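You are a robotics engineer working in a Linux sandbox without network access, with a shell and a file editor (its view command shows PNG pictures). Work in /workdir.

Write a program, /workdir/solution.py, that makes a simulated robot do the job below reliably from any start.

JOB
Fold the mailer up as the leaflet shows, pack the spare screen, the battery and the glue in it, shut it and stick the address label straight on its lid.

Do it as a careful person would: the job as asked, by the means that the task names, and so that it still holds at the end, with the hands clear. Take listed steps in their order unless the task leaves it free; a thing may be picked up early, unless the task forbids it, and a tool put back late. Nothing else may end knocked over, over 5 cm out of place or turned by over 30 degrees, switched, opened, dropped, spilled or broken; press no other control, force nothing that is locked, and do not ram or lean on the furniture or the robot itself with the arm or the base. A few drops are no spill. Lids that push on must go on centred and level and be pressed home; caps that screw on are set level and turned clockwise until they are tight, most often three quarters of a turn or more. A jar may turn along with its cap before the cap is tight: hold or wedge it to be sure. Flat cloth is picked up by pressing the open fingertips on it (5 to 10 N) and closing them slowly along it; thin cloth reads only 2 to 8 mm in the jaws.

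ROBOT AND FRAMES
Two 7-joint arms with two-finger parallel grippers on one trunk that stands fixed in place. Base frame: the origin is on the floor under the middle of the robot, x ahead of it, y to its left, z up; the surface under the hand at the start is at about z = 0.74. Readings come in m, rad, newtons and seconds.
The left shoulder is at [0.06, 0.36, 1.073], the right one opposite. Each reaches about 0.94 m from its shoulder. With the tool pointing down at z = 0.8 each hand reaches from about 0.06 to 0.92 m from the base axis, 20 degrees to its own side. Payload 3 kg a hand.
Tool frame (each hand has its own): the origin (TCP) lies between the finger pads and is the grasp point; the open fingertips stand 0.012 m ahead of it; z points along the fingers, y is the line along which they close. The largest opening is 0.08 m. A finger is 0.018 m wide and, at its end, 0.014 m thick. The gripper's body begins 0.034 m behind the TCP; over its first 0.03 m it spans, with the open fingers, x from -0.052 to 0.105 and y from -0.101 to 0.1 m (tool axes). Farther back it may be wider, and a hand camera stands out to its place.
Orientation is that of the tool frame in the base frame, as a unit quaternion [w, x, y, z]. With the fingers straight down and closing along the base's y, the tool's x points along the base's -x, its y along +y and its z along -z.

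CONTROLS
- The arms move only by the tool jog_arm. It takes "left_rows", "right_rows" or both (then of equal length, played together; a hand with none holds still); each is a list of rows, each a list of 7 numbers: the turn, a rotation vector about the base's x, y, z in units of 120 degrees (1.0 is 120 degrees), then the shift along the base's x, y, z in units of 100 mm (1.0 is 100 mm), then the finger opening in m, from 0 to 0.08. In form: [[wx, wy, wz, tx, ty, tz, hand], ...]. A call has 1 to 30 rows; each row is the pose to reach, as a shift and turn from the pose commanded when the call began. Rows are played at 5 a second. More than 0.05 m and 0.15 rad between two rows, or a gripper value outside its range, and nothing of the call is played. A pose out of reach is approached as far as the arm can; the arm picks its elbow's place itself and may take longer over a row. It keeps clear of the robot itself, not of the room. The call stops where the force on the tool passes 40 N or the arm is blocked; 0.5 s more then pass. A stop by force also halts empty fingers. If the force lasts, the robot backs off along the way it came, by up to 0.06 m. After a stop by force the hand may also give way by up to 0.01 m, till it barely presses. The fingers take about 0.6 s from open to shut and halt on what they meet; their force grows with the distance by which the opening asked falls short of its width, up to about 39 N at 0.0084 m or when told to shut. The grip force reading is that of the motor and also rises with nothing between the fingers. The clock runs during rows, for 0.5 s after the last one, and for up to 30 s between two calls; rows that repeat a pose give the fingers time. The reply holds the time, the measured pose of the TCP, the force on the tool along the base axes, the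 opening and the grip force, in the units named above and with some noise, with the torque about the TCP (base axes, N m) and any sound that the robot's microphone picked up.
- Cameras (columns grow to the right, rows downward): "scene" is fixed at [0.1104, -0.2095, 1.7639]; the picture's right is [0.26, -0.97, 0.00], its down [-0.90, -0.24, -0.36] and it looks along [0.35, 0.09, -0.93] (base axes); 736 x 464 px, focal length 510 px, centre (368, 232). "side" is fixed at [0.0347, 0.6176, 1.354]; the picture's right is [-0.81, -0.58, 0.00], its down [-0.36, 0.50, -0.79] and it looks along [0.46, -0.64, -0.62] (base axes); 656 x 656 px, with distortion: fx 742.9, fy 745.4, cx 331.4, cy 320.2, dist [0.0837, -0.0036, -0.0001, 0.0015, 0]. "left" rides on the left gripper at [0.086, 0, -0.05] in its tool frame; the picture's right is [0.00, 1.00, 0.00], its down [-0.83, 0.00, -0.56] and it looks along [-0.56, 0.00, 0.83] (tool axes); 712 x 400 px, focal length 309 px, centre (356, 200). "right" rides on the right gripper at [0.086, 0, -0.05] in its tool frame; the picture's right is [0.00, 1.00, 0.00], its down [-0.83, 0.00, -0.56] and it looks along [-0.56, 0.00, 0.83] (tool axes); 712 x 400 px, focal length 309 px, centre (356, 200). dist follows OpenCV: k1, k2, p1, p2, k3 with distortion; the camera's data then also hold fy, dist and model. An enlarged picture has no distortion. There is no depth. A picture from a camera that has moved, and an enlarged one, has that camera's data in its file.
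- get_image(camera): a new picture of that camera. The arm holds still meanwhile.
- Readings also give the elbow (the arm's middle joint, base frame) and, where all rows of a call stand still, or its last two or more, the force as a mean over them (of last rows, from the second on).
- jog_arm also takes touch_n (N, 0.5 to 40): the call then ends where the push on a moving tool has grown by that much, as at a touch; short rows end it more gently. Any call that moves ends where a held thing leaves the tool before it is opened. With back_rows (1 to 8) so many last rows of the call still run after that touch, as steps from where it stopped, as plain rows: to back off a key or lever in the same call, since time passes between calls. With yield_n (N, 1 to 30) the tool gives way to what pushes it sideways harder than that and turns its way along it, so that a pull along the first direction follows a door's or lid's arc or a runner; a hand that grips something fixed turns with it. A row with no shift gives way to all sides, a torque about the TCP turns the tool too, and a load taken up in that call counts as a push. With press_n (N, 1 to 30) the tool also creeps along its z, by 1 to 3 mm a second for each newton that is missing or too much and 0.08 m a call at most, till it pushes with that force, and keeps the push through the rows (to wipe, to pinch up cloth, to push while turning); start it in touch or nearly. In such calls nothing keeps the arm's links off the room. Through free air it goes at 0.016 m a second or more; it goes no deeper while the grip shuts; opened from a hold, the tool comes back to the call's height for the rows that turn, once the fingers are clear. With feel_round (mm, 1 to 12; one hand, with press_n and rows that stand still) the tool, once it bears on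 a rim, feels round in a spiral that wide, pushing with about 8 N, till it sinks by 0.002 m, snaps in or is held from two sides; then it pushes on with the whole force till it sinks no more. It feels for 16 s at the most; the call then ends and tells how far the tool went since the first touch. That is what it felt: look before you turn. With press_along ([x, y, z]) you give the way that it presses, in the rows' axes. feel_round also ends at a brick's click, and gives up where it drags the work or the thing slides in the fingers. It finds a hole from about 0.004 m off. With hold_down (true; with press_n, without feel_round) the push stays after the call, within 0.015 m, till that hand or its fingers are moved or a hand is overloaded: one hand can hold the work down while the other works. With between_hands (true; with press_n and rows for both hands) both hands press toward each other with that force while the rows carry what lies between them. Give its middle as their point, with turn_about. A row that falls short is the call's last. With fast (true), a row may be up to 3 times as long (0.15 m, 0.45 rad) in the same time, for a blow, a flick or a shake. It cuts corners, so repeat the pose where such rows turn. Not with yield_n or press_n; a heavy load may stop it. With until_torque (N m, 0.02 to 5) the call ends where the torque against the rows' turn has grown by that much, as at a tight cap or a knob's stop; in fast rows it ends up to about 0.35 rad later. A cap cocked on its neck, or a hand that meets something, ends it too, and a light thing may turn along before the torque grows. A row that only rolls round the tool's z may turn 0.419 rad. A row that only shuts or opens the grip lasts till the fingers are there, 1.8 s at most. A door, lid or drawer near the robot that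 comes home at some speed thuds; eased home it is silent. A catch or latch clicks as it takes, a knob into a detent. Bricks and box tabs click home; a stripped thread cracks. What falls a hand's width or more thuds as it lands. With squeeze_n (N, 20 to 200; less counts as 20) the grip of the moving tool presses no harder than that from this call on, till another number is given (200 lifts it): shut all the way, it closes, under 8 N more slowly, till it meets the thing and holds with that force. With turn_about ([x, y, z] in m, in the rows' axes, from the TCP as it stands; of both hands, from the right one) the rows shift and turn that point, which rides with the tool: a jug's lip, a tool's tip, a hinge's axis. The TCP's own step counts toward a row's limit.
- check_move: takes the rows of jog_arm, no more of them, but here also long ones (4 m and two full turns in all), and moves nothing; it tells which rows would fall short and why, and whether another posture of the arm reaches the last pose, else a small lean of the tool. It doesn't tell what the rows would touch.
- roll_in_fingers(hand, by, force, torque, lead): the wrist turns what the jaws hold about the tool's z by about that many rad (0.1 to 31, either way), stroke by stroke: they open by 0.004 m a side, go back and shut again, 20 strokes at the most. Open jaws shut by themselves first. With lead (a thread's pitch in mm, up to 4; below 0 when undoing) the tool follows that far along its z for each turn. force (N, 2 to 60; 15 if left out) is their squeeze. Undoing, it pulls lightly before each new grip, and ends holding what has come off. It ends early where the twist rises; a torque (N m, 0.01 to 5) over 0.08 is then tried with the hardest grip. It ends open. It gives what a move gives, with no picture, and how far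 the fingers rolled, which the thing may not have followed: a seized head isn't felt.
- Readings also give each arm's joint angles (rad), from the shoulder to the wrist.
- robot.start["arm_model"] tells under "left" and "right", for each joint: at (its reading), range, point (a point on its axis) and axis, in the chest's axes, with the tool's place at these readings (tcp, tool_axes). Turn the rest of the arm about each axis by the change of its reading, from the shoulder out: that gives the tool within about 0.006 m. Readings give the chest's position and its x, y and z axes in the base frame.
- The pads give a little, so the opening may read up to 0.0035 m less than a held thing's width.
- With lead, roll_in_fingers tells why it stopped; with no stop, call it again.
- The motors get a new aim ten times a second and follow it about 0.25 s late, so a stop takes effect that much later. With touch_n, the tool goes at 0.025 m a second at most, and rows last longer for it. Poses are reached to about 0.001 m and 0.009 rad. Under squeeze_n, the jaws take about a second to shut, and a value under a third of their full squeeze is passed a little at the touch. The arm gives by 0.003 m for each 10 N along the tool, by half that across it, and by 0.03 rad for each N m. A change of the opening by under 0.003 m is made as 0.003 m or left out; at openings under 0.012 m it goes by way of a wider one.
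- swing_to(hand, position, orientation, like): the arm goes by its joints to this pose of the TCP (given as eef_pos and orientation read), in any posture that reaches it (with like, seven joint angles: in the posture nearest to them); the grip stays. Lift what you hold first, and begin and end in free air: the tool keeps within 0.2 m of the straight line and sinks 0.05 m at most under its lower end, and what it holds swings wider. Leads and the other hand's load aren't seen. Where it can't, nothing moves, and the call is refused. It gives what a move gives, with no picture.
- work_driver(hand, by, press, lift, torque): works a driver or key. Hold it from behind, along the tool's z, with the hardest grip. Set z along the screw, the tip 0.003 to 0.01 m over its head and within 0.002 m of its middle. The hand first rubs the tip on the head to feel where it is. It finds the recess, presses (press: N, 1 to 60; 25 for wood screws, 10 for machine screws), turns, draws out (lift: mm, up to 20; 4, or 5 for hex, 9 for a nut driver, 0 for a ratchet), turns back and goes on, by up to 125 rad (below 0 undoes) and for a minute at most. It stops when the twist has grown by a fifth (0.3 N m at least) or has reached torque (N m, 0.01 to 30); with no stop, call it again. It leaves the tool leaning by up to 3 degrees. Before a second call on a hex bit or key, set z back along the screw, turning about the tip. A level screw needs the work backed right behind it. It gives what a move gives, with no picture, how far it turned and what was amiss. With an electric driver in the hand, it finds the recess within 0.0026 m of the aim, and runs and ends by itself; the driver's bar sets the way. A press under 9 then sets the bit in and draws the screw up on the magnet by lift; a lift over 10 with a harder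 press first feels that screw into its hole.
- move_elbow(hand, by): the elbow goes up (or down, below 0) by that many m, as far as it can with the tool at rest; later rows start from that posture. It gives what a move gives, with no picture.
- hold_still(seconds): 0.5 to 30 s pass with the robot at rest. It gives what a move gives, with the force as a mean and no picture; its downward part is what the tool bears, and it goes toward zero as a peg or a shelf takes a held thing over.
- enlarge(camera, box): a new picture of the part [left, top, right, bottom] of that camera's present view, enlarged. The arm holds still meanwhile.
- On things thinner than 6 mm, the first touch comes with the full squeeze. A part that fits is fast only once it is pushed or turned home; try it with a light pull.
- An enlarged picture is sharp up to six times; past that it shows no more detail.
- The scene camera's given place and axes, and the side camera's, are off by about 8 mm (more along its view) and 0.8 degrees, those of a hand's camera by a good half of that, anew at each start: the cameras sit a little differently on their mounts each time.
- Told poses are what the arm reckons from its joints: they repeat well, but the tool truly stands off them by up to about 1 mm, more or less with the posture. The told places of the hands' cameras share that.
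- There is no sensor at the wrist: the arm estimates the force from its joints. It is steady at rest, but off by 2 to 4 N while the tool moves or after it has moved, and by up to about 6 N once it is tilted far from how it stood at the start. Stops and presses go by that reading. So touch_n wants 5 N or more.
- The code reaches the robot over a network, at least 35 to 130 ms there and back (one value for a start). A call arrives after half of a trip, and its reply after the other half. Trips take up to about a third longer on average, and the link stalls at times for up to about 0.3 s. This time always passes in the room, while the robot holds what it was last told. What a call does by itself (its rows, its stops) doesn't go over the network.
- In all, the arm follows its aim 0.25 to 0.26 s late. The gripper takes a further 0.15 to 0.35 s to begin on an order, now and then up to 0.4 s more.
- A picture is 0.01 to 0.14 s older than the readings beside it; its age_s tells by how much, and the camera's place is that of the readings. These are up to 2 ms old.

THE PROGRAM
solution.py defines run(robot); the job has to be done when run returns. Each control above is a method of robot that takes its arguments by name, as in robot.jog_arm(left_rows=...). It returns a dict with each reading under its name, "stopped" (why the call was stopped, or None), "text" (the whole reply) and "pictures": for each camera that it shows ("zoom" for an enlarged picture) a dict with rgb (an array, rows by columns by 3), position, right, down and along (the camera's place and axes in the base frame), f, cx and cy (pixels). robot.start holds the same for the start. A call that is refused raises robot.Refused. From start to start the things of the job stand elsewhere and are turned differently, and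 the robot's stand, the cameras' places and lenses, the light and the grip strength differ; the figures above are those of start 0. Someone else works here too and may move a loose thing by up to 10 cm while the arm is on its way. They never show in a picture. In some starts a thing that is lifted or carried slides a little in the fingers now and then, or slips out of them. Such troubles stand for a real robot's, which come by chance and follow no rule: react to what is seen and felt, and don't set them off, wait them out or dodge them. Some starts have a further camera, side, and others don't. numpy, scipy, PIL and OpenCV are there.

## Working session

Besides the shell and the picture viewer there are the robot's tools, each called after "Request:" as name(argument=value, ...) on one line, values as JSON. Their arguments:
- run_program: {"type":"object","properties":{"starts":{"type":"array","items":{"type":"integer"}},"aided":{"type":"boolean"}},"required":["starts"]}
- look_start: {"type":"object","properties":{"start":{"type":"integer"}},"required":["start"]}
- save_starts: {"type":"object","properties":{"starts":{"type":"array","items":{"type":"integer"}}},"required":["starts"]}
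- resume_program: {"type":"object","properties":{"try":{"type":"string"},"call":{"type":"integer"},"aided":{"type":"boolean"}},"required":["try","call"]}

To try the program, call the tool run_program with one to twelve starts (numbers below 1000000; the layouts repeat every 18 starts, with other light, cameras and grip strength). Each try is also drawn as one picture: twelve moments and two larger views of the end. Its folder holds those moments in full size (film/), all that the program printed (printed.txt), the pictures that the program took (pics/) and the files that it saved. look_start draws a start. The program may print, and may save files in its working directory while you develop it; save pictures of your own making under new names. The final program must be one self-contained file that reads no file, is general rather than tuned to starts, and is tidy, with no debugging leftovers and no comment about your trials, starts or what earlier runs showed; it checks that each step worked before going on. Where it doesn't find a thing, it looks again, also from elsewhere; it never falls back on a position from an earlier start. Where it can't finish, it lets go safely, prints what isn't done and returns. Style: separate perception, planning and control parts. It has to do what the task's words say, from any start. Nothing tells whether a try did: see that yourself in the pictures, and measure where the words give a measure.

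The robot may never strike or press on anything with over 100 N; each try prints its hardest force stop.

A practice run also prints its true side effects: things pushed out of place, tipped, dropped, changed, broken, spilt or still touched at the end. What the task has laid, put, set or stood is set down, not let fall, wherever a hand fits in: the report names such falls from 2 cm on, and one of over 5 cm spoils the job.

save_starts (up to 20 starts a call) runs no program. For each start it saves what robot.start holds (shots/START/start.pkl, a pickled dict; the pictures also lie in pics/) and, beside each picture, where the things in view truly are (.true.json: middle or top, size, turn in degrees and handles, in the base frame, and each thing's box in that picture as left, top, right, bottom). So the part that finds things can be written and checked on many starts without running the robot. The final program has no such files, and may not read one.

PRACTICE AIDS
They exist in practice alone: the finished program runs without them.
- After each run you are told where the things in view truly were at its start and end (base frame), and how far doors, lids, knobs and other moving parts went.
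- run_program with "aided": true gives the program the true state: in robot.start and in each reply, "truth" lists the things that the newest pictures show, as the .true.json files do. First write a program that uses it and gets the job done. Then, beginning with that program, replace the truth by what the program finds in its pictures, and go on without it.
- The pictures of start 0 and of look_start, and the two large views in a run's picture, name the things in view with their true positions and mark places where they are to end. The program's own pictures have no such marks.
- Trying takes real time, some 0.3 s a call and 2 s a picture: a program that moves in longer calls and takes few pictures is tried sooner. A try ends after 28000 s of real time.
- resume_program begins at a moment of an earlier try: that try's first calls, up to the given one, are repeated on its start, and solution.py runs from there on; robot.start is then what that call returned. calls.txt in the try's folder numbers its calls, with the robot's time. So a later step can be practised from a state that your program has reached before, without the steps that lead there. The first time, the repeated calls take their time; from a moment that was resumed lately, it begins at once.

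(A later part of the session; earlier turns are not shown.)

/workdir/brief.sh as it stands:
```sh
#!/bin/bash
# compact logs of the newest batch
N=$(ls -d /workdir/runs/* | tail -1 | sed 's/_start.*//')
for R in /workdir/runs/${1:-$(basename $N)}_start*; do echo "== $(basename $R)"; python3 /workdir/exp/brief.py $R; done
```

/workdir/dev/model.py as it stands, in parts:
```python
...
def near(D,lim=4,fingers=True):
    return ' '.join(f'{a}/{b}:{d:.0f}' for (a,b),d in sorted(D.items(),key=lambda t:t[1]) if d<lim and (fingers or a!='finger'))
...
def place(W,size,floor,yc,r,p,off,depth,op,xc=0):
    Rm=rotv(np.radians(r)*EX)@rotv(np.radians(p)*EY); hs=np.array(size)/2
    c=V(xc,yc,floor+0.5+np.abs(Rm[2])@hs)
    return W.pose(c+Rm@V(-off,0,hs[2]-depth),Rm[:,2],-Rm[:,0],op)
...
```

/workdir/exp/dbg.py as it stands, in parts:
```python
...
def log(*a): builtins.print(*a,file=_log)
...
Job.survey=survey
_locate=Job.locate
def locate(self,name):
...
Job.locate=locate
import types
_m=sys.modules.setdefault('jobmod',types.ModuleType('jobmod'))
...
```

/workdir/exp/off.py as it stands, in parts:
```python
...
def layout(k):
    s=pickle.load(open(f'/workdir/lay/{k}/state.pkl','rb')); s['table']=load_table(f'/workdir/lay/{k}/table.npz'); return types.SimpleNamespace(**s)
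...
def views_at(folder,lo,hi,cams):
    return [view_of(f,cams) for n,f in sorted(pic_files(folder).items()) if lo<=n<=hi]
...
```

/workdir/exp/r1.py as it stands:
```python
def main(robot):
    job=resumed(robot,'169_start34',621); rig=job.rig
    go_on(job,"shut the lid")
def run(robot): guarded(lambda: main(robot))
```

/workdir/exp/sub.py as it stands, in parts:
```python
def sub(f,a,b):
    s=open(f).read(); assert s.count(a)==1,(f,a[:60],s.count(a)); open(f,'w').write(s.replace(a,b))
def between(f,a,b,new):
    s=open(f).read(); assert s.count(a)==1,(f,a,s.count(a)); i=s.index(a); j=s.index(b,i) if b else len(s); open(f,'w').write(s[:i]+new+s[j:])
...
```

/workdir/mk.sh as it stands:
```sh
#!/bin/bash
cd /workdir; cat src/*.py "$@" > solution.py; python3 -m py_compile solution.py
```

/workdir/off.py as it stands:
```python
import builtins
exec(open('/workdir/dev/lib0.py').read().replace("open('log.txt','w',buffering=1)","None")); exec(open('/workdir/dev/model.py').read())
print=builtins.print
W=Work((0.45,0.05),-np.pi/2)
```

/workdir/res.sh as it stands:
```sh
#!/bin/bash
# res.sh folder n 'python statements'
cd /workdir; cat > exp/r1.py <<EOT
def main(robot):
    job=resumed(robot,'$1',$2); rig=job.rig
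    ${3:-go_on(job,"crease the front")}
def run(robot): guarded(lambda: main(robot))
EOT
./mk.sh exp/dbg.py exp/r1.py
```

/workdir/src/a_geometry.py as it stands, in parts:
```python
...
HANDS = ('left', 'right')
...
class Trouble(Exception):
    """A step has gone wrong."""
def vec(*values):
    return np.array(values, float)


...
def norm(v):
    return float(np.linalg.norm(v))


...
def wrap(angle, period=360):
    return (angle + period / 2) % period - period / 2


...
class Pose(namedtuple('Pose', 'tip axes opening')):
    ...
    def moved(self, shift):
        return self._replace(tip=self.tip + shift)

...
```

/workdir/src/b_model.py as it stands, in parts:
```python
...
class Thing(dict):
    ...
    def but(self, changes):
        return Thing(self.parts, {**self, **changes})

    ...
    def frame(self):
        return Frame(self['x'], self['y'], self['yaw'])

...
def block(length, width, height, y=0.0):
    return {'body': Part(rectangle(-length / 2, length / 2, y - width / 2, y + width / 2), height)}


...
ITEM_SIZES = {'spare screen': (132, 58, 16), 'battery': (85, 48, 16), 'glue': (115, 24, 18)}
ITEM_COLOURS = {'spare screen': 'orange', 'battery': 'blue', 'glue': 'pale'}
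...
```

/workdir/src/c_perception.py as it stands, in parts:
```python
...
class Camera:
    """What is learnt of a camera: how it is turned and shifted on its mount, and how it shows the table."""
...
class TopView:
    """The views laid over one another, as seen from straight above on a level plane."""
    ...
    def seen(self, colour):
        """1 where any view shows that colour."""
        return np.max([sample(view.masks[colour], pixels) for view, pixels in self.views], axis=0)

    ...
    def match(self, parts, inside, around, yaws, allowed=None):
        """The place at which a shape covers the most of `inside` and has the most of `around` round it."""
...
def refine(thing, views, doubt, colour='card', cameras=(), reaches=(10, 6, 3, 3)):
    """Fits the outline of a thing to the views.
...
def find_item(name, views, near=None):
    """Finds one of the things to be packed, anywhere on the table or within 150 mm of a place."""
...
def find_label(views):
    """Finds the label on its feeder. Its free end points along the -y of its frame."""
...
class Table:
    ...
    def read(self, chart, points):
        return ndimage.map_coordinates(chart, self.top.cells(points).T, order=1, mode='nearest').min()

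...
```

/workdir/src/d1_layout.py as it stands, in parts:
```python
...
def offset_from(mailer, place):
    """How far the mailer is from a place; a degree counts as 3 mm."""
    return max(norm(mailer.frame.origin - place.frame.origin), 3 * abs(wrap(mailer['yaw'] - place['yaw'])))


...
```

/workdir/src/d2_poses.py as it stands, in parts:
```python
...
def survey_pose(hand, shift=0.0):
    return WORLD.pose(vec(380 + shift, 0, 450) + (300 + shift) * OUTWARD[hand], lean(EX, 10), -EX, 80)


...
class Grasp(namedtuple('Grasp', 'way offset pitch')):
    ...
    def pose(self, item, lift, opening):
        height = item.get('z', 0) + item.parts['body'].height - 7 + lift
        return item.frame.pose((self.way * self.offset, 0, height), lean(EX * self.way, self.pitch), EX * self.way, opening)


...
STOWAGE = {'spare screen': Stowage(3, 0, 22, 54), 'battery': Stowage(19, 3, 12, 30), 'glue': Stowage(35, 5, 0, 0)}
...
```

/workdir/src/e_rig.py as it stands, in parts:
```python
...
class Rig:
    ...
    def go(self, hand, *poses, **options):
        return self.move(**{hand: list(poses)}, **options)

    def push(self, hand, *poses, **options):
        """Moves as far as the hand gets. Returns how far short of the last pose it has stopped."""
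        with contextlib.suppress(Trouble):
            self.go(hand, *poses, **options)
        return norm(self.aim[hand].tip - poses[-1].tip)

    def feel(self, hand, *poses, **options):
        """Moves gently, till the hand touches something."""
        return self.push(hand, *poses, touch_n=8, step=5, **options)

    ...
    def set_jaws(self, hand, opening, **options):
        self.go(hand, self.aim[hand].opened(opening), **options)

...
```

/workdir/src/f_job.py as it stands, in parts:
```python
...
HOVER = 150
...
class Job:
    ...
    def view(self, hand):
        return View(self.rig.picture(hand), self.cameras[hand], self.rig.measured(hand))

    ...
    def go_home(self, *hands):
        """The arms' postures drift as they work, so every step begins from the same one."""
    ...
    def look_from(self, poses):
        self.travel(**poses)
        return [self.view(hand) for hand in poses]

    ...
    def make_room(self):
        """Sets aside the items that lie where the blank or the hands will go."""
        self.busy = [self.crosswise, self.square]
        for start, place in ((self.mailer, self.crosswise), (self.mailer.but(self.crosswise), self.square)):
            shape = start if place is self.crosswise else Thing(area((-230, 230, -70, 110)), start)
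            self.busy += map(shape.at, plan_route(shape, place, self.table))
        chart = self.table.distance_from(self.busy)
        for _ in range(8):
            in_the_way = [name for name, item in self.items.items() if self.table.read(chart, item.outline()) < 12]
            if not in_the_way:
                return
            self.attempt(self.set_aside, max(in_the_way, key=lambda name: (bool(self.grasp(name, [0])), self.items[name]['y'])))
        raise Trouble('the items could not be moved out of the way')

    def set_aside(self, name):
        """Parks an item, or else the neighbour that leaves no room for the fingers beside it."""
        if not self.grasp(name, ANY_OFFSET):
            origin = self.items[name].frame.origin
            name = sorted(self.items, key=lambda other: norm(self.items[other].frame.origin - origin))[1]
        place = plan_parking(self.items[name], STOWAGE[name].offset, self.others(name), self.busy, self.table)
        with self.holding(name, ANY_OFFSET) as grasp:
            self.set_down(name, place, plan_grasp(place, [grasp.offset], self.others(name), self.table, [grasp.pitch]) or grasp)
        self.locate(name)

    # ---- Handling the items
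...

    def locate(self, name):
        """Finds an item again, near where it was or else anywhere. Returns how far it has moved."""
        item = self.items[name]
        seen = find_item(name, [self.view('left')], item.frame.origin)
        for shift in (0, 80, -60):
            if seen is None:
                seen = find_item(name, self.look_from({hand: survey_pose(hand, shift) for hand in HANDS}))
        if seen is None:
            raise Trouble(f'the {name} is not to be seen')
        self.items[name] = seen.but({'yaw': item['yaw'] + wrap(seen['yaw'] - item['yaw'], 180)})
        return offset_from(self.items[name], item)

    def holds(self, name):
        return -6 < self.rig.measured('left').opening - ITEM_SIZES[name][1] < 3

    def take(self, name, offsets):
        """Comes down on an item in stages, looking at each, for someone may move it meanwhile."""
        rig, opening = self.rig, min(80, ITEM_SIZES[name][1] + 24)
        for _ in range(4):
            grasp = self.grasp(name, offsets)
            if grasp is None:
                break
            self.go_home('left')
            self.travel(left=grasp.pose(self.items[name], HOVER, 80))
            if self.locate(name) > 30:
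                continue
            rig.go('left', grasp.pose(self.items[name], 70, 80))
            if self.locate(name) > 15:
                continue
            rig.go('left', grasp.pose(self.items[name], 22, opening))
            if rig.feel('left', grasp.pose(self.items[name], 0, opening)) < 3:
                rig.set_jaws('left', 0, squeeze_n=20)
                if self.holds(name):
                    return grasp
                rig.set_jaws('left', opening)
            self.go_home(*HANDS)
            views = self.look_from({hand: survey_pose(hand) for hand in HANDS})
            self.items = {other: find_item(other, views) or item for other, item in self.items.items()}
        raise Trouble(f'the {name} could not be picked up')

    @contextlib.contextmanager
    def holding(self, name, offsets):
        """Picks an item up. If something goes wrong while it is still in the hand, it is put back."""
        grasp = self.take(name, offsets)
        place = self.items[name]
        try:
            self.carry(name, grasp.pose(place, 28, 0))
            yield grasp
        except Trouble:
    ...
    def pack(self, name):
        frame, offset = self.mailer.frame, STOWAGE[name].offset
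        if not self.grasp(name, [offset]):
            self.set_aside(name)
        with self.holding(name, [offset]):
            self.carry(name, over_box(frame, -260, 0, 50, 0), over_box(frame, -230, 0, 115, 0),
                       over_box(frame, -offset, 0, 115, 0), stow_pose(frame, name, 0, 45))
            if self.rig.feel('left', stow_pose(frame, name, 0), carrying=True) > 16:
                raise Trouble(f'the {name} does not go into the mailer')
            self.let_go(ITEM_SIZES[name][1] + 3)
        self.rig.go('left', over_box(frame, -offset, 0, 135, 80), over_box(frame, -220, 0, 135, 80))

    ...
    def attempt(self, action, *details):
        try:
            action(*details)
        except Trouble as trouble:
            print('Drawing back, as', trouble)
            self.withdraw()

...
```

View /tmp/m.png

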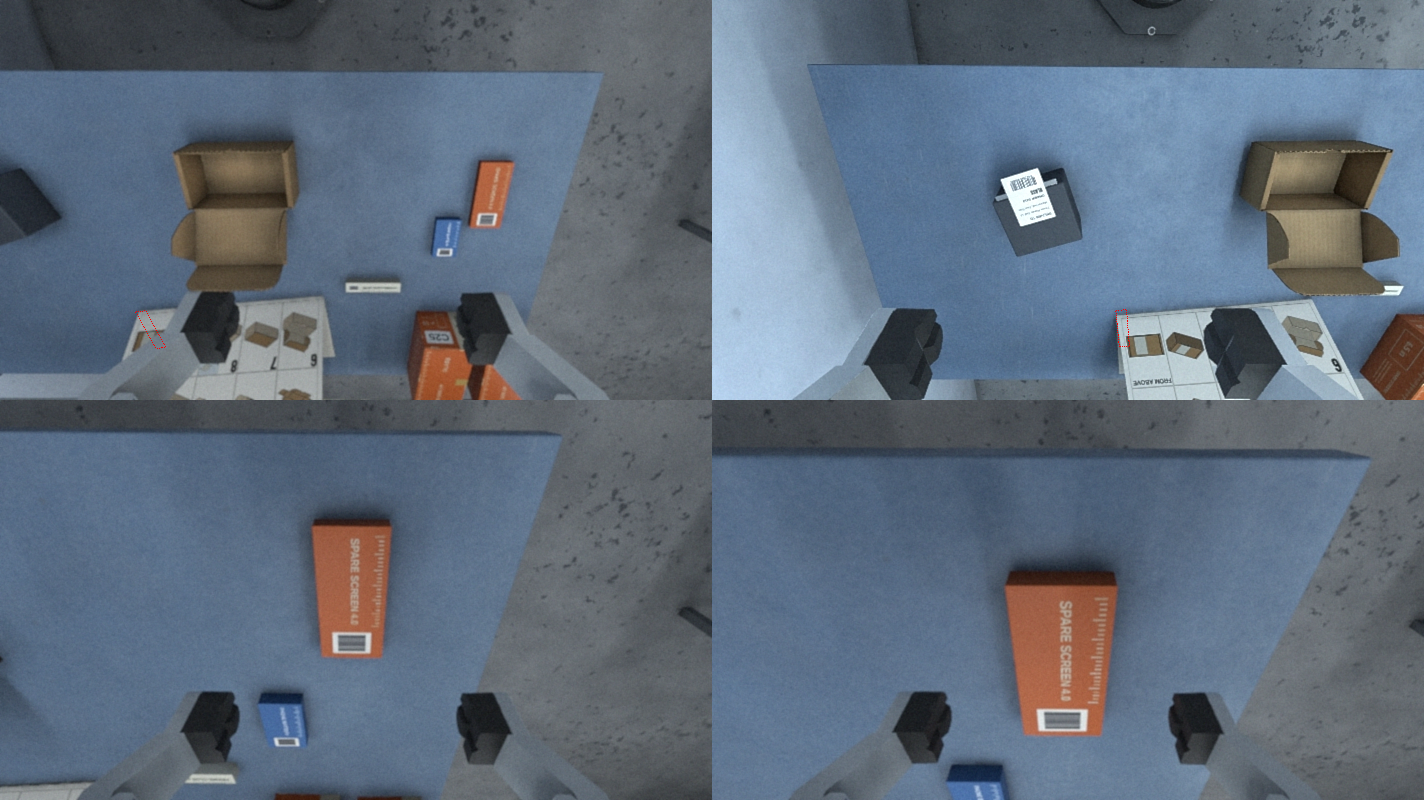

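```bash
cd /workdir && cat exp/sub.py && cat > /tmp/e.py <<'E'
exec(open('/workdir/exp/sub.py').read())
between(P,'def find_item(','def find_label(','''def find_item(name, views, table=None, near=None):
    """Finds one of the things to be packed: anywhere, on the free part of the table, or there within 150 mm of a place."""
    length, width, height = ITEM_SIZES[name]
    colour, top = ITEM_COLOURS[name], TopView(views, height)
    other = np.maximum(top.seen('card'), ndimage.grey_opening(top.seen('ground'), size=5))
    own = top.seen(colour) * (1 - other)
    allowed = None if table is None else (table.free > 0) & (table.inward > -20)
    if near is not None:
        allowed &= np.linalg.norm(top.points - near.frame.origin, axis=2) < 150
    score, item = top.match(block(length, width, height), own - other, other - own, range(0, 180, 6), allowed)
    if score < 0.4:
        return None
    return refine(item, views, dict(x=6, y=6, yaw=5), colour, reaches=(6, 4, 3) if near is None else (16, 8, 4, 3))[0]


''')
E
python3 /tmp/e.py; sed -n '/^def find_item/,/^def find_label/p' src/c_perception.py; cat > /tmp/t.py <<'E'
exec(open('/workdir/exp/off.py').read())
F='runs/174_start49'
cams={h:Camera() for h in HANDS}
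vs=views_at(F,0,7,cams); L=layout(13)
vs=views_at(F,437,437,cams)
_m=TopView.match
def m(s,*a):
    r=_m(s,*a); print('   score %.2f'%r[0]); return r
TopView.match=m
for n in ITEM_SIZES:
    it=find_item(n,vs,L.table); print(n,it and {k:round(float(v)) for k,v in it.items()})
    it=find_item(n,vs,L.table,it); print(n,it and {k:round(float(v)) for k,v in it.items()})
it=find_item('glue',vs,L.table,it.but(dict(x=800,y=-100))); print(it and dict(it))
E
python3 /tmp/t.py
```

```text
def sub(f,a,b):
    s=open(f).read(); assert s.count(a)==1,(f,a[:60],s.count(a)); open(f,'w').write(s.replace(a,b))
def between(f,a,b,new):
    s=open(f).read(); assert s.count(a)==1,(f,a,s.count(a)); i=s.index(a); j=s.index(b,i) if b else len(s); open(f,'w').write(s[:i]+new+s[j:])
J='/workdir/src/f_job.py'; P='/workdir/src/c_perception.py'; L='/workdir/src/d1_layout.py'; Q='/workdir/src/d2_poses.py'; R='/workdir/src/e_rig.py'; M='/workdir/src/b_model.py'; G='/workdir/src/a_geometry.py'; D='/workdir/exp/dbg.py'
def find_item(name, views, table=None, near=None):
    """Finds one of the things to be packed: anywhere, on the free part of the table, or there within 150 mm of a place."""
    length, width, height = ITEM_SIZES[name]
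    colour, top = ITEM_COLOURS[name], TopView(views, height)
    other = np.maximum(top.seen('card'), ndimage.grey_opening(top.seen('ground'), size=5))
    own = top.seen(colour) * (1 - other)
    allowed = None if table is None else (table.free > 0) & (table.inward > -20)
    if near is not None:
        allowed &= np.linalg.norm(top.points - near.frame.origin, axis=2) < 150
    score, item = top.match(block(length, width, height), own - other, other - own, range(0, 180, 6), allowed)
    if score < 0.4:
        return None
    return refine(item, views, dict(x=6, y=6, yaw=5), colour, reaches=(6, 4, 3) if near is None else (16, 8, 4, 3))[0]


def find_label(views):
   score 0.84
spare screen {'x': 529, 'y': 544, 'yaw': 0}
   score 0.84
spare screen {'x': 535, 'y': 544, 'yaw': 0}
   score 0.81
battery {'x': 622, 'y': 476, 'yaw': -1}
   score 0.81
battery {'x': 622, 'y': 476, 'yaw': -1}
   score 0.84
glue {'x': 735, 'y': 336, 'yaw': 90}
   score 0.84
glue {'x': 735, 'y': 336, 'yaw': 90}
   score 0.25
None
```

```bash
cd /workdir && cat > /tmp/e.py <<'E'
exec(open('/workdir/exp/sub.py').read())
sub(J,"""            self.attempt(self.set_aside, max(in_the_way, key=lambda name: (bool(self.grasp(name, [0])), self.items[name]['y'])))
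""","""            self.attempt(self.set_aside, max(in_the_way, key=lambda name: (bool(self.grasp(name, [0])), self.items[name]['y'])))
            self.find_items()
""")
sub(J,"""[grasp.pitch]) or grasp)
        self.locate(name)
""","""[grasp.pitch]) or grasp)
""")
between(J,"    def locate(self, name):","    def holds(",'''    def update(self, name, seen):
        """Notes where an item is seen. Returns how far it has moved."""
        item = self.items[name]
        self.items[name] = seen.but({'yaw': item['yaw'] + wrap(seen['yaw'] - item['yaw'], 180)})
        return offset_from(self.items[name], item)

    def find_items(self):
        """Finds the items again, near where they were or else anywhere."""
        self.go_home(*HANDS)
        missing = set(self.items)
        for shift in (0, 80, -60):
            views = self.look_from({'left': survey_pose('left', shift)})
            for name in sorted(missing):
                seen = find_item(name, views, self.table, self.items[name]) or find_item(name, views, self.table)
                if seen is not None:
                    self.update(name, seen)
                    missing.remove(name)
            if not missing:
                return
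        raise Trouble(f'the {missing.pop()} is not to be seen')

    def lies_within(self, name, distance):
        """Looks from where the hand is whether an item still lies about where it did."""
        seen = find_item(name, [self.view('left')], self.table, self.items[name])
        return seen is not None and self.update(name, seen) < distance

''')
between(J,"    def take(self, name, offsets):","    @contextlib.contextmanager",'''    def take(self, name, offsets):
        """Comes down on an item in stages, looking at each, for someone may move it meanwhile."""
        rig, opening = self.rig, min(80, ITEM_SIZES[name][1] + 24)
        for _ in range(4):
            grasp = self.grasp(name, offsets)
            if grasp is None:
                break
            self.go_home('left')
            if all(rig.push('left', grasp.pose(self.items[name], lift, 80)) < 3 and self.lies_within(name, distance)
                   for lift, distance in ((HOVER, 30), (70, 15))):
                rig.go('left', grasp.pose(self.items[name], 22, opening))
                if rig.feel('left', grasp.pose(self.items[name], 0, opening)) < 3:
                    rig.set_jaws('left', 0, squeeze_n=20)
                    if self.holds(name):
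                        return grasp
                    rig.set_jaws('left', opening)
            self.find_items()
        raise Trouble(f'the {name} could not be picked up')

''')
sub(J,"""        frame, offset = self.mailer.frame, STOWAGE[name].offset
        if not self.grasp""","""        frame, offset = self.mailer.frame, STOWAGE[name].offset
        self.items = {other: item for other, item in self.items.items() if STOWAGE[other].floor >= STOWAGE[name].floor}
        self.find_items()
        if not self.grasp""")
between(D,"_locate=Job.locate","import types",'''_update=Job.update
def update(self,name,seen):
    d=_update(self,name,seen); spy=self.rig.robot; t=spy.T.get(name); i=self.items[name]
    e=vec(i['x']-t['centre'][0]*1000,i['y']-t['centre'][1]*1000,wrap(i['yaw']-t['yaw'],180)) if t else vec(0,0,0)
    if d>15 or abs(e).max()>7: log(f'located #{spy.n} {name} moved {d:.0f} err',e)
    return d
Job.update=update
''')
E
python3 /tmp/e.py; grep -n "def but" -A6 src/b_model.py; grep -n "class Thing" -A12 src/b_model.py; cat exp/brief.py
```

```text
59:    def but(self, changes):
60-        return Thing(self.parts, {**self, **changes})
61-
62-    def at(self, frame):
63-        return self.but(dict(x=frame.origin[0], y=frame.origin[1], yaw=frame.yaw))
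64-
65-    @property
52:class Thing(dict):
53-    """Where a thing lies: its x, y, yaw and perhaps z, and the angles of its creases under the panels' names."""
54-
55-    def __init__(self, parts, state):
56-        super().__init__({name: 0.0 for name, part in parts.items() if part.parent}, **state)
57-        self.parts = parts
58-
59-    def but(self, changes):
60-        return Thing(self.parts, {**self, **changes})
61-
62-    def at(self, frame):
63-        return self.but(dict(x=frame.origin[0], y=frame.origin[1], yaw=frame.yaw))
64-
import sys,re
R=sys.argv[1]; out=[]; steps=[]
for l in open(R+'/log.txt'):
    l=l.strip()
    m=re.match(r'#(\d+) (\w+)(.*)',l)
    if m and m[2]=='look':
        F=int(re.search(r'\|F(\d+)',l)[1]); e=re.search(r'err (\S+)',l); s=float(re.search(r' s(\d\.\d+)',l)[1])
        bad=F>36 or ' in ' in l or 'gap' in l or 'tilt' in l or s<0.66 or (e and max(abs(int(v)) for v in e[1].split(','))>2) or any(abs(int(a)-int(b))>9 for a,b in re.findall(r'=(-?\d+)\((-?\d+)\)',l))
        out.append('\n'+l+'\n' if bad else f'@{m[1]}')
    elif m and m[2]=='STOP':
        if 'left the tool' in l: out.append('~')
        else: out.append('[STOP'+m[1]+re.sub(r'stopped in |the force on the tool | hand','',m[3])[:28]+']')
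    elif m and m[2]=='heard': out.append('('+l.split(': ')[1][:5]+')')
    elif m and m[2] not in('fold','raise_sides','press_wall_down'): out.append(''.join(w[:2] for w in m[2].split('_'))+''.join('.'+w[0] for w in m[3].split()))
    elif not m: out.append('\n'+l+'\n')
print(re.sub(r'\s*\n\s*','\n',' '.join(out)).strip())
print(open(R+"/printed.txt").read().strip().split("\n")[-1][:100])
```

```bash
cd /workdir && ./mk.sh exp/dbg.py
```

```text
(no output)
```

Request:
run_program(starts=[49,52,39,42], aided=true)

```text
start 49: the program ran to its end; ended at 1295 s after 614 calls; force stops 0; side effects: none; picture: runs/175_start49/film.png
truly, at the start (base frame, m): mailer middle [0.496, 0.03, 0.741], turned 63.0 degrees; spare screen middle [0.421, 0.281, 0.748], turned -41.0 degrees; mailer inside top [0.493, 0.032, 0.743], turned 63.0 degrees; battery middle [0.619, 0.418, 0.748], turned -108.0 degrees; glue middle [0.695, 0.252, 0.749], turned -63.0 degrees; address label middle [0.508, -0.359, 0.815], turned -72.0 degrees; mailer right inner wall middle [0.584, 0.201, 0.741], turned to -0.0 degrees (shut 90.0, open 0.0); mailer right back ear middle [0.474, 0.161, 0.741], turned to 0.0 degrees (shut 90.0, open 0.0); mailer right wall top middle [0.568, 0.17, 0.741], turned to -0.0 degrees (shut 90.0, open 0.0); mailer right lid wing middle [0.399, 0.194, 0.741], turned to 0.0 degrees (shut 90.0, open 0.0); mailer right outer wall middle [0.552, 0.138, 0.741], turned to -0.0 degrees (shut 90.0, open 0.0); mailer right front ear middle [0.616, 0.088, 0.741], turned to -0.0 degrees (shut 90.0, open 0.0); mailer left front ear middle [0.518, -0.101, 0.741], turned to -0.0 degrees (shut 90.0, open 0.0); mailer back wall middle [0.424,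 0.068, 0.741], turned to -0.0 degrees (shut 90.0, open 0.0); mailer lid middle [0.353, 0.104, 0.741], turned to -0.0 degrees (shut 90.0, open 0.0); mailer left wall top middle [0.424, -0.109, 0.741], turned to -0.0 degrees (shut 90.0, open 0.0)
truly, at the end (base frame, m): mailer middle [0.48, 0.11, 0.741], turned -90.0 degrees; spare screen middle [0.48, 0.113, 0.751], turned -89.0 degrees; mailer inside top [0.484, 0.11, 0.743], turned -90.0 degrees; battery middle [0.482, 0.112, 0.767], turned -91.0 degrees; glue middle [0.482, 0.109, 0.784], turned -90.0 degrees; address label middle [0.481, 0.11, 0.806], turned -90.0 degrees; mailer left wall top middle [0.48, 0.195, 0.807], turned to 90.3 degrees (shut 90.0, open 0.0); mailer left lid wing middle [0.482, 0.186, 0.781], turned to 91.2 degrees (shut 90.0, open 0.0); mailer left outer wall middle [0.48, 0.198, 0.774], turned to 89.6 degrees (shut 90.0, open 0.0); mailer left front ear middle [0.452, 0.195, 0.773], turned to 89.4 degrees (shut 90.0, open 0.0); mailer left inner wall middle [0.48, 0.191, 0.775], turned to 89.0 degrees (shut 90.0, open 0.0); mailer lid middle [0.48, 0.11, 0.804], turned to 91.5 degrees (shut 90.0, open 0.0); mailer left back ear middle [0.507, 0.195, 0.772], turned to 89.4 degrees (shut 90.0, open 0.0); label feeder middle [0.546, -0.347, 0.777], turned -72.0 degrees; mailer front wall middle [0.431, 0.109, 0.774], turned to 89.3 degrees (shut 90.0, open 0.0); mailer tuck flap middle [0.434, 0.109, 0.773], turned to 88.1 degrees (shut 90.0, open 0.0)
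truly, parts that move: mailer right inner wall turns from 90 (shut) to 0 (open) degrees: -0 at the start, -0 to 140.8 on the way, 89.2 at the end; mailer right back ear turns from 90 (shut) to 0 (open) degrees: 0 at the start, -37.8 to 151.5 on the way, 89.4 at the end; mailer right wall top turns from 90 (shut) to 0 (open) degrees: -0 at the start, -1.1 to 92.4 on the way, 90.1 at the end; mailer right lid wing turns from 90 (shut) to 0 (open) degrees: 0 at the start, -0.1 to 148.5 on the way, 89.1 at the end; mailer right outer wall turns from 90 (shut) to 0 (open) degrees: -0 at the start, -0.1 to 90.5 on the way, 89.6 at the end; mailer right front ear turns from 90 (shut) to 0 (open) degrees: -0 at the start, -48.5 to 154.4 on the way, 89.4 at the end; mailer left front ear turns from 90 (shut) to 0 (open) degrees: -0 at the start, -56.1 to 153.5 on the way, 89.4 at the end; mailer back wall turns from 90 (shut) to 0 (open) degrees: -0 at the start, -0 to 150.5 on the way, 91.1 at the end
The mailer is folded, packed, shut and labelled.

start 52: the program ran to its end; ended at 1473 s after 685 calls; force stops 0; side effects: none; picture: runs/175_start52/film.png
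truly, at the start (base frame, m): mailer middle [0.447, -0.078, 0.741], turned -98.0 degrees; spare screen middle [0.583, 0.297, 0.748], turned 4.0 degrees; mailer inside top [0.451, -0.078, 0.743], turned -98.0 degrees; battery middle [0.446, 0.33, 0.748], turned 143.0 degrees; glue middle [0.721, 0.075, 0.749], turned 79.0 degrees; address label middle [0.511, -0.395, 0.815], turned -121.0 degrees; mailer right lid wing middle [0.592, -0.201, 0.741], turned to 0.0 degrees (shut 90.0, open 0.0); mailer right back ear middle [0.511, -0.194, 0.741], turned to 0.0 degrees (shut 90.0, open 0.0); mailer lid middle [0.607, -0.101, 0.741], turned to -0.0 degrees (shut 90.0, open 0.0); mailer back wall middle [0.528, -0.089, 0.741], turned to -0.0 degrees (shut 90.0, open 0.0); mailer tuck flap middle [0.682, -0.112, 0.741], turned to -0.0 degrees (shut 90.0, open 0.0); mailer right outer wall middle [0.43, -0.197, 0.741], turned to -0.0 degrees (shut 90.0, open 0.0); mailer right wall top middle [0.424, -0.233, 0.741], turned to -0.0 degrees (shut 90.0, open 0.0); mailer right inner wall middle [0.419, -0.267, 0.741], turned to -0.0 degrees (shut 90.0, open 0.0); label feeder middle [0.545, -0.416, 0.777], turned -121.0 degrees; mailer left inner wall middle [0.475, 0.112, 0.741], turned to -0.0 degrees (shut 90.0, open 0.0)
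truly, at the end (base frame, m): mailer middle [0.474, 0.034, 0.741], turned -89.0 degrees; spare screen middle [0.475, 0.037, 0.751], turned -89.0 degrees; mailer inside top [0.478, 0.035, 0.743], turned -89.0 degrees; battery middle [0.477, 0.036, 0.767], turned 90.0 degrees; glue middle [0.477, 0.034, 0.784], turned 90.0 degrees; address label middle [0.472, 0.034, 0.806], turned -90.0 degrees; mailer left wall top middle [0.474, 0.12, 0.807], turned to 89.9 degrees (shut 90.0, open 0.0); mailer left lid wing middle [0.476, 0.111, 0.781], turned to 90.6 degrees (shut 90.0, open 0.0); mailer left outer wall middle [0.473, 0.123, 0.774], turned to 89.6 degrees (shut 90.0, open 0.0); mailer left front ear middle [0.446, 0.119, 0.773], turned to 89.4 degrees (shut 90.0, open 0.0); mailer left inner wall middle [0.474, 0.116, 0.775], turned to 89.4 degrees (shut 90.0, open 0.0); mailer left back ear middle [0.5, 0.12, 0.772], turned to 89.4 degrees (shut 90.0, open 0.0); label feeder middle [0.545, -0.416, 0.777], turned -121.0 degrees; mailer right wall top middle [0.475, -0.051, 0.807], turned to 89.8 degrees (shut 90.0, open 0.0); mailer lid middle [0.475, 0.034, 0.804], turned to 91.5 degrees (shut 90.0, open 0.0); mailer right outer wall middle [0.475, -0.054, 0.774], turned to 89.6 degrees (shut 90.0, open 0.0)
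truly, parts that move: mailer right lid wing turns from 90 (shut) to 0 (open) degrees: 0 at the start, 0 to 152.1 on the way, 89.4 at the end; mailer right back ear turns from 90 (shut) to 0 (open) degrees: 0 at the start, -40 to 150.9 on the way, 89.4 at the end; mailer lid turns from 90 (shut) to 0 (open) degrees: -0 at the start, -102.9 to 91.5 on the way, 91.5 at the end; mailer back wall turns from 90 (shut) to 0 (open) degrees: -0 at the start, -0 to 151.1 on the way, 91.2 at the end; mailer tuck flap turns from 90 (shut) to 0 (open) degrees: -0 at the start, -0 to 117.2 on the way, 88.1 at the end; mailer right outer wall turns from 90 (shut) to 0 (open) degrees: -0 at the start, -0.1 to 90.5 on the way, 89.6 at the end; mailer right wall top turns from 90 (shut) to 0 (open) degrees: -0 at the start, -1 to 92.4 on the way, 89.8 at the end; mailer right inner wall turns from 90 (shut) to 0 (open) degrees: -0 at the start, -0 to 137.2 on the way, 89.6 at the end
Drawing back, as a move was cut short: stopped in row 5 (left hand): the held thing left the tool
The mailer is folded, packed, shut and labelled.

start 39: the program ran to its end; ended at 1392 s after 682 calls; force stops 0; side effects: none; picture: runs/175_start39/film.png
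truly, at the start (base frame, m): mailer middle [0.685, -0.036, 0.741], turned 130.0 degrees; spare screen middle [0.485, 0.183, 0.748], turned 38.0 degrees; mailer inside top [0.682, -0.038, 0.743], turned 130.0 degrees; battery middle [0.709, 0.175, 0.748], turned -41.0 degrees; glue middle [0.554, 0.331, 0.749], turned -89.0 degrees; address label middle [0.53, -0.467, 0.815], turned -95.0 degrees; mailer tuck flap middle [0.502, -0.187, 0.741], turned to -0.0 degrees (shut 90.0, open 0.0); mailer lid middle [0.561, -0.139, 0.741], turned to -0.0 degrees (shut 90.0, open 0.0); mailer left lid wing middle [0.626, -0.216, 0.741], turned to 0.0 degrees (shut 90.0, open 0.0); mailer right lid wing middle [0.497, -0.061, 0.741], turned to 0.0 degrees (shut 90.0, open 0.0); mailer back wall middle [0.622, -0.088, 0.741], turned to -0.0 degrees (shut 90.0, open 0.0); mailer left back ear middle [0.692, -0.169, 0.741], turned to 0.0 degrees (shut 90.0, open 0.0); mailer right inner wall middle [0.563, 0.112, 0.741], turned to -0.0 degrees (shut 90.0, open 0.0); mailer right wall top middle [0.585, 0.085, 0.741], turned to -0.0 degrees (shut 90.0, open 0.0); label feeder middle [0.571, -0.47, 0.777], turned -95.0 degrees; mailer right back ear middle [0.556, -0.005, 0.741], turned to 0.0 degrees (shut 90.0, open 0.0)
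truly, at the end (base frame, m): mailer middle [0.483, 0.021, 0.741], turned -88.0 degrees; spare screen middle [0.484, 0.026, 0.751], turned 92.0 degrees; mailer inside top [0.487, 0.021, 0.743], turned -88.0 degrees; battery middle [0.485, 0.021, 0.767], turned -87.0 degrees; glue middle [0.484, 0.02, 0.784], turned -88.0 degrees; address label middle [0.481, 0.018, 0.806], turned -89.0 degrees; mailer left wall top middle [0.48, 0.106, 0.806], turned to 90.7 degrees (shut 90.0, open 0.0); mailer right wall top middle [0.486, -0.064, 0.807], turned to 90.0 degrees (shut 90.0, open 0.0); mailer left outer wall middle [0.48, 0.11, 0.774], turned to 89.6 degrees (shut 90.0, open 0.0); mailer left lid wing middle [0.483, 0.097, 0.781], turned to 91.5 degrees (shut 90.0, open 0.0); mailer left front ear middle [0.453, 0.105, 0.773], turned to 89.4 degrees (shut 90.0, open 0.0); mailer left inner wall middle [0.481, 0.102, 0.775], turned to 88.6 degrees (shut 90.0, open 0.0); mailer left back ear middle [0.507, 0.107, 0.772], turned to 89.4 degrees (shut 90.0, open 0.0); mailer right outer wall middle [0.486, -0.067, 0.774], turned to 89.6 degrees (shut 90.0, open 0.0); mailer right front ear middle [0.458, -0.065, 0.773], turned to 89.4 degrees (shut 90.0, open 0.0); mailer right lid wing middle [0.488, -0.056, 0.781], turned to 89.1 degrees (shut 90.0, open 0.0)
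truly, parts that move: mailer tuck flap turns from 90 (shut) to 0 (open) degrees: -0 at the start, -0 to 111.7 on the way, 88.1 at the end; mailer lid turns from 90 (shut) to 0 (open) degrees: -0 at the start, -104.5 to 91.5 on the way, 91.5 at the end; mailer left lid wing turns from 90 (shut) to 0 (open) degrees: 0 at the start, 0 to 156.5 on the way, 91.5 at the end; mailer right lid wing turns from 90 (shut) to 0 (open) degrees: 0 at the start, 0 to 149.2 on the way, 89.1 at the end; mailer back wall turns from 90 (shut) to 0 (open) degrees: -0 at the start, -0 to 149.2 on the way, 91.2 at the end; mailer left back ear turns from 90 (shut) to 0 (open) degrees: 0 at the start, -32.1 to 150 on the way, 89.4 at the end; mailer right inner wall turns from 90 (shut) to 0 (open) degrees: -0 at the start, -0 to 140 on the way, 89.3 at the end; mailer right wall top turns from 90 (shut) to 0 (open) degrees: -0 at the start, -1.2 to 93 on the way, 90 at the end
The mailer is folded, packed, shut and labelled.

start 42: the program ran to its end; ended at 1572 s after 763 calls; force stops 0; side effects: none; picture: runs/175_start42/film.png
truly, at the start (base frame, m): mailer middle [0.531, -0.107, 0.741], turned -126.0 degrees; spare screen middle [0.491, 0.115, 0.748], turned -160.0 degrees; mailer inside top [0.534, -0.109, 0.743], turned -126.0 degrees; battery middle [0.585, 0.305, 0.748], turned 9.0 degrees; glue middle [0.658, 0.201, 0.749], turned 57.0 degrees; address label middle [0.657, -0.429, 0.815], turned -108.0 degrees; mailer left inner wall middle [0.644, 0.047, 0.741], turned to -0.0 degrees (shut 90.0, open 0.0); mailer left front ear middle [0.529, 0.026, 0.741], turned to -0.0 degrees (shut 90.0, open 0.0); mailer right lid wing middle [0.6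, -0.283, 0.741], turned to 0.0 degrees (shut 90.0, open 0.0); mailer left wall top middle [0.624, 0.019, 0.741], turned to -0.0 degrees (shut 90.0, open 0.0); label feeder middle [0.696, -0.442, 0.777], turned -108.0 degrees; mailer lid middle [0.66, -0.203, 0.741], turned to -0.0 degrees (shut 90.0, open 0.0); mailer tuck flap middle [0.722, -0.248, 0.741], turned to -0.0 degrees (shut 90.0, open 0.0); mailer right back ear middle [0.532, -0.24, 0.741], turned to 0.0 degrees (shut 90.0, open 0.0); mailer left outer wall middle [0.602, -0.01, 0.741], turned to -0.0 degrees (shut 90.0, open 0.0); mailer back wall middle [0.596, -0.155, 0.741], turned to -0.0 degrees (shut 90.0, open 0.0)
truly, at the end (base frame, m): mailer middle [0.488, 0.022, 0.741], turned -91.0 degrees; spare screen middle [0.489, 0.023, 0.751], turned -90.0 degrees; mailer inside top [0.492, 0.021, 0.743], turned -91.0 degrees; battery middle [0.491, 0.022, 0.767], turned -90.0 degrees; glue middle [0.491, 0.02, 0.784], turned 89.0 degrees; address label middle [0.486, 0.021, 0.806], turned -92.0 degrees; mailer left wall top middle [0.49, 0.107, 0.807], turned to 88.4 degrees (shut 90.0, open 0.0); mailer right wall top middle [0.486, -0.064, 0.806], turned to 90.5 degrees (shut 90.0, open 0.0); mailer left lid wing middle [0.491, 0.099, 0.781], turned to 89.1 degrees (shut 90.0, open 0.0); mailer left outer wall middle [0.49, 0.11, 0.774], turned to 89.6 degrees (shut 90.0, open 0.0); mailer left front ear middle [0.462, 0.107, 0.773], turned to 89.4 degrees (shut 90.0, open 0.0); mailer left inner wall middle [0.49, 0.103, 0.775], turned to 90.9 degrees (shut 90.0, open 0.0); mailer left back ear middle [0.517, 0.106, 0.772], turned to 89.4 degrees (shut 90.0, open 0.0); mailer right outer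 wall middle [0.486, -0.067, 0.774], turned to 89.6 degrees (shut 90.0, open 0.0); mailer right lid wing middle [0.488, -0.056, 0.781], turned to 89.1 degrees (shut 90.0, open 0.0); mailer right front ear middle [0.458, -0.063, 0.773], turned to 89.4 degrees (shut 90.0, open 0.0)
truly, parts that move: mailer left inner wall turns from 90 (shut) to 0 (open) degrees: -0 at the start, -0 to 140.8 on the way, 90.9 at the end; mailer left front ear turns from 90 (shut) to 0 (open) degrees: -0 at the start, -50.9 to 151.9 on the way, 89.4 at the end; mailer right lid wing turns from 90 (shut) to 0 (open) degrees: 0 at the start, 0 to 148.4 on the way, 89.1 at the end; mailer left wall top turns from 90 (shut) to 0 (open) degrees: -0 at the start, -0.5 to 92 on the way, 88.4 at the end; mailer lid turns from 90 (shut) to 0 (open) degrees: -0 at the start, -103.6 to 91.5 on the way, 91.5 at the end; mailer tuck flap turns from 90 (shut) to 0 (open) degrees: -0 at the start, -0.1 to 115.9 on the way, 88.1 at the end; mailer right back ear turns from 90 (shut) to 0 (open) degrees: 0 at the start, -32.1 to 143.1 on the way, 89.4 at the end; mailer left outer wall turns from 90 (shut) to 0 (open) degrees: -0 at the start, -0.1 to 90.5 on the way, 89.6 at the end
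The mailer is folded, packed, shut and labelled.
```

```bash
cd /workdir && ./brief.sh | grep -v " in 0"
```

```text
== 175_start39
survey [ 1.  1. -0.] [-0.  1.  0.] [-1.  1.  0.] [-2. -1. -0.] [ 2. -1. -0.] places (590, -30, 48) (470, 20, 56)
seas.g sedo.g seas.s.s sedo.s.s
located #49 spare screen moved 12 err [10. -0.  1.]
seas.b
located #55 battery moved 2 err [-12.   6.  -1.]
located #64 battery moved 93 err [ 7. -1.  0.]
located #64 spare screen moved 1 err [10.  0.  1.]
sedo.b
located #85 spare screen moved 1 err [ 9. -0.  1.]
@95 cabyco @129 cabyco @157 crfr @173 crtu @189 foba @209 fofr @228 cabytu @244 cabytu @260 fobaea.l @280 fofrea.l @296 fobaea.r @316 fofrea.r @332 stfr @346 stba @362 crli @382 losi prliho.r (click)
rim 88/91
prliho.l ~ (click)
rim 89/90
@444 fotu @464 fowi.l
fowi.r
pa.s.s
located #504 spare screen moved 1 err [ 9. -1.  1.]
pa.b
pa.g
shli @615 stla pela
laid [-6.  5.] 0.3
laid [-0. -1.] -0.2
@663
laid [ 2. -2.] -0.1
prla @682
The mailer is folded, packed, shut and labelled.
== 175_start42
survey [-1.  0. -1.] [1. 1. 0.] [ 3.  1. -1.] [ 2.  1. -1.] [-1. -3. -1.] places (590, -100, 3) (470, 20, 73)
seas.b sedo.b seas.g sedo.g seas.s.s sedo.s.s [STOP61 row 6 (left): changed by as] @80 cabyco @107 cabyco @130 cabyco @152 cabyco @169 crfr @185 crfr @201 crfr @217 crfr @233 crtu @249 crtu @265 crtu @281 foba @301 fofr
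#320 look 587,-118,-3 s0.93 err 0,-0,-1 F=88(89) Lfe=-1(-14) Rfe=0(-14) |F21 gap(29, 'l7/blade#311')
cabytu
#337 look 475,20,-90 s0.95 err 0,0,-0 Lfe=-1(-14) Rfe=0(-14) |F2
fobaea.l
#357 look 474,20,-90 s0.94 err 0,0,0 B=78 Lfe=-26(-28) Lbe=94(89) Rfe=0(-14) |F18
fofrea.l
#373 look 476,20,-90 s0.94 err -0,-0,-0 F=78(78) Lfe=87(90) Rfe=0(-14) |F20
fobaea.r @393 fofrea.r @409 stfr @423 stba @439 crli @459 losi prliho.r ~ (click) ~
rim 80/99
prliho.l (click) ~
rim 88/91
#523 look 485,20,-90 s0.90 err 1,-0,0 F=90 B=90 LID=4(4) Low=90(90) Ltop=90(88) Liw=90(91) Row=90(90) Rtop=90(80) Riw=90(100) Rfe=96(89) |F30
fotu ~ @545 fowi.l
fowi.r
pa.s.s
pa.b
pa.g
shli @696 stla pela
laid [-2.  4.] -0.6
laid [-0.  1.] -0.3
#744 look 491,23,-92 s0.71 err 0,-1,-0 Rfe=96(89) |F14 gap(11, 'blade/hand#719')
laid [-1. -0.] -0.3
prla @763
The mailer is folded, packed, shut and labelled.
== 175_start49
survey [ 1.  1. -0.] [-1.  2. -0.] [0. 3. 0.] [ 0.  2. -0.] [ 2. -1.  0.] places (540, -10, 21) (470, 100, 23)
seas.b sedo.b seas.s.s sedo.s.s seas.g sedo.g @80 cabyco @111 crfr @127 crtu @143 foba @163 fofr @182 cabytu @198 fobaea.l @218 fofrea.l @234 fobaea.r @254 fofrea.r @270 stfr
#284 look 474,104,-90 s0.94 err -1,1,0 F=90(90) |F23 gap(17, 'blade/l7#276')
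stba @300 crli @320 losi prliho.r ~ (click)
rim 87/92
prliho.l (click)
rim 90/90
@382 fotu @402 fowi.l
fowi.r
pa.s.s
pa.b
pa.g
shli @552 stla pela
laid [-0.  4.] -0.2
#595 look 479,111,-90 s0.70 err -0,1,0 LID=86(92) |F13 gap(27, 'blade/hand#575')
laid [-1.  2.] -0.2
prla @614
The mailer is folded, packed, shut and labelled.
== 175_start52
survey [ 1.  1. -0.] [ 3.  2. -0.] [-0.  3.  1.] [ 1.  2. -0.] [ 1.  0. -0.] places (590, 60, 6) (460, 30, 26)
seas.b sedo.b [STOP19 row 6 (left): changed by as] seas.s.s sedo.s.s seas.g sedo.g @80 cabyco @104 cabyco @137 cabyco @155 crfr @171 crtu @187 foba @207 fofr @226 cabytu @242 fobaea.l @262 fofrea.l @278 fobaea.r @298 fofrea.r @314 stfr @328 stba @344 crli @364 losi prliho.r (click)
rim 88/92
prliho.l (click)
rim 90/90
@425 fotu @445 fowi.l
fowi.r
pa.s.s ~ wi
pa.s.s
located #512 spare screen moved 90 err [5. 4. 3.]
pa.b
pa.g
shli @623 stla pela
laid [ 2. -0.] -0.3
#666 look 473,37,-89 s0.71 err 1,1,-0 LID=86(92) Rbe=95(89) |F15 gap(13, 'blade/hand#646')
laid [ 1. -2.] -0.2
prla @685
The mailer is folded, packed, shut and labelled.
```

```bash
cd /workdir && sed -n '/#169 look/,/#281 look/p' runs/175_start42/log.txt | cut -c1-160; grep -h -A1 "crease_front\|crease_tuck" runs/17[35]*/log.txt runs/16[89]*/log.txt | grep look | cut -c1-100
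```

```text
#169 look 590,-100,-0 s0.96 err 1,-0,-0  |F4
#169 crease_front
#185 look 588,-103,-1 s0.97 err -0,-0,-1 F=0(-0) |F15
#185 crease_front
#201 look 587,-107,-1 s0.97 err -0,1,-0 F=0(-1) |F16
#201 crease_front
#217 look 586,-112,-1 s0.97 err -0,-0,-0 F=9(8) |F14
#217 crease_front
#233 look 586,-116,-1 s0.97 err 1,0,-0 F=24(23) |F16
#233 crease_tuck
#249 look 586,-116,-2 s0.97 err -0,-0,-1 F=24(23) T=2(0) |F21
#249 crease_tuck
#265 look 586,-117,-2 s0.97 err 0,-1,0 F=24(22) T=2(0) |F19
#265 crease_tuck
#281 look 587,-116,-2 s0.97 err 1,1,-0 F=24(23) T=13(11) |F22
#157 look 591,-35,0 s0.97 err 0,0,0 F=17(16) |F18
#173 look 591,-33,0 s0.97 err 1,-0,0 F=17(16) T=17(14) |F23
#173 look 590,-34,1 s0.96 err 0,1,1 F=16(16) |F17
#189 look 589,-31,1 s0.96 err 0,1,1 F=18(16) T=17(13) |F23
#185 look 588,-103,-1 s0.97 err -0,-0,-1 F=0(-0) |F15
#201 look 587,-107,-1 s0.97 err -0,1,-0 F=0(-1) |F16
#217 look 586,-112,-1 s0.97 err -0,-0,-0 F=9(8) |F14
#233 look 586,-116,-1 s0.97 err 1,0,-0 F=24(23) |F16
#249 look 586,-116,-2 s0.97 err -0,-0,-1 F=24(23) T=2(0) |F21
#265 look 586,-117,-2 s0.97 err 0,-1,0 F=24(22) T=2(0) |F19
#281 look 587,-116,-2 s0.97 err 1,1,-0 F=24(23) T=13(11) |F22
#127 look 537,-6,3 s0.97 err 1,1,0 F=18(16) |F21
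#143 look 536,-4,3 s0.97 err 0,0,0 F=18(17) T=15(13) |F25
#171 look 591,54,-0 s0.97 err 1,-0,1 F=17(16) |F19
#187 look 590,56,-0 s0.97 err 1,-0,-0 F=17(16) T=13(12) |F21 lim(0.11, 'lq7#176')
#167 look 487,19,-2 s0.97 err 2,-1,0 F=19(18) |F21
#183 look 487,18,-2 s0.97 err 2,-2,0 F=19(18) T=13(13) |F23 lim(0.08, 'lq7#172')
#143 look 591,-33,1 s0.97 err 2,1,1 F=17(16) |F19
#159 look 590,-29,1 s0.97 err 1,1,1 F=16(16) T=17(13) |F22
#156 look 528,-104,1 s0.97 err 1,-1,-0 F=17(16) |F17
#172 look 528,-103,1 s0.97 err 1,-0,-0 F=17(16) T=15(14) |F27
#110 look 587,8,-2 s0.97 err 1,-1,0 F=16(16) |F16
#126 look 587,9,-2 s0.97 err 2,-1,0 F=16(16) T=14(14) |F20
#164 look 486,21,-2 s0.96 err 1,-0,-0 F=17(16) |F23
#180 look 486,23,-2 s0.97 err 1,-0,0 F=17(17) T=16(14) |F23 lim(0.07, 'lq7#169')
#114 look 626,62,3 s0.97 err 1,-1,0 F=19(18) |F16
#130 look 626,63,3 s0.97 err 1,-1,-0 F=19(18) T=14(13) |F21
#158 look 587,23,3 s0.96 err 0,1,1 F=14(15) |F19
#174 look 587,26,3 s0.97 err -0,1,-0 F=14(15) T=0(0) |F23
#190 look 586,29,3 s0.96 err 0,0,0 F=14(16) T=16(14) |F22
```

```bash
cd /workdir && ./res.sh 175_start42 169 'job.look(); stepwise(job); job.crease_front()'; sed -n 1,50p src/b_model.py
```

```text
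# ======================================================================================================
# Models of the things
# ======================================================================================================

class Part:
    """An upright prism. A panel of the mailer also hangs from a parent, by a crease through a point along an axis."""

    def __init__(self, corners, height, parent=None, crease=None, axis=None):
        self.corners, self.height = np.array(corners, float), height
        self.parent, self.crease, self.axis = parent, crease, axis
        points, tangents = [], []
        for a, b in zip(self.corners, np.roll(self.corners, -1, axis=0)):
            count = int(norm(b - a) / 6) + 1
            points += [a + (b - a) * (k + 0.5) / count for k in range(count)]
            tangents += [unit(b - a)] * count
        self.edge, self.tangent = np.pad(points, ((0, 0), (0, 1))), np.pad(tangents, ((0, 0), (0, 1)))
        self.solid = np.array([(x, y, z) for z in (0, height) for x, y in self.corners])


CARD = 3.0


def blank_panels():
    def panel(corners, parent, crease, axis, flip=(1, 1)):
        return Part(np.array(corners) * flip, CARD, parent, vec(*crease, CARD / 2), vec(*axis, 0))

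    panels = {
        'floor': Part(rectangle(-88, 88, -49, 49), CARD),
        'front': panel(rectangle(-86.5, 86.5, -113, -49), 'floor', (0, -49), (-1, 0)),
        'back': panel(rectangle(-86.5, 86.5, 49, 114), 'floor', (0, 49), (1, 0)),
        'lid': panel(rectangle(-78.5, 78.5, 114, 208.5), 'back', (0, 114), (1, 0)),
        'tuck': panel([(-73, 208.5), (73, 208.5), (73, 248), (67, 261), (52, 267.5), (-52, 267.5), (-67, 261),
                       (-73, 248)], 'lid', (0, 208.5), (1, 0))}
    ear = [(85, 52.6), (126, 52.6), (130, 57), (130, 97), (106, 112), (85, 113)]
    lining = [(160.1, -47), (222.5, -43), (222.5, -9.5), (225.5, -9.5), (225.5, 9.5), (222.5, 9.5), (222.5, 43),
              (160.1, 47)]
    wing = [(77, 118), (90, 120), (105, 129), (120, 142), (134, 158), (134, 184), (77, 204)]
    for side, s in SIGN.items():
        for name, corners, parent, x, flip_y in (
                ('wall', rectangle(88.4, 153.1, -50.5, 50.5), 'floor', 88.4, 1),
                ('rim', rectangle(153.1, 160.1, -47.5, 47.5), side + ' wall', 153.1, 1),
                ('lining', lining, side + ' rim', 160.1, 1),
                ('front ear', ear, 'front', 85, -1),
                ('back ear', ear, 'back', 85, 1),
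                ('wing', wing, 'lid', 77, 1)):
            panels[f'{side} {name}'] = panel(corners, parent, (x * s, 0), (0, -s), (s, flip_y))
    return panels
```

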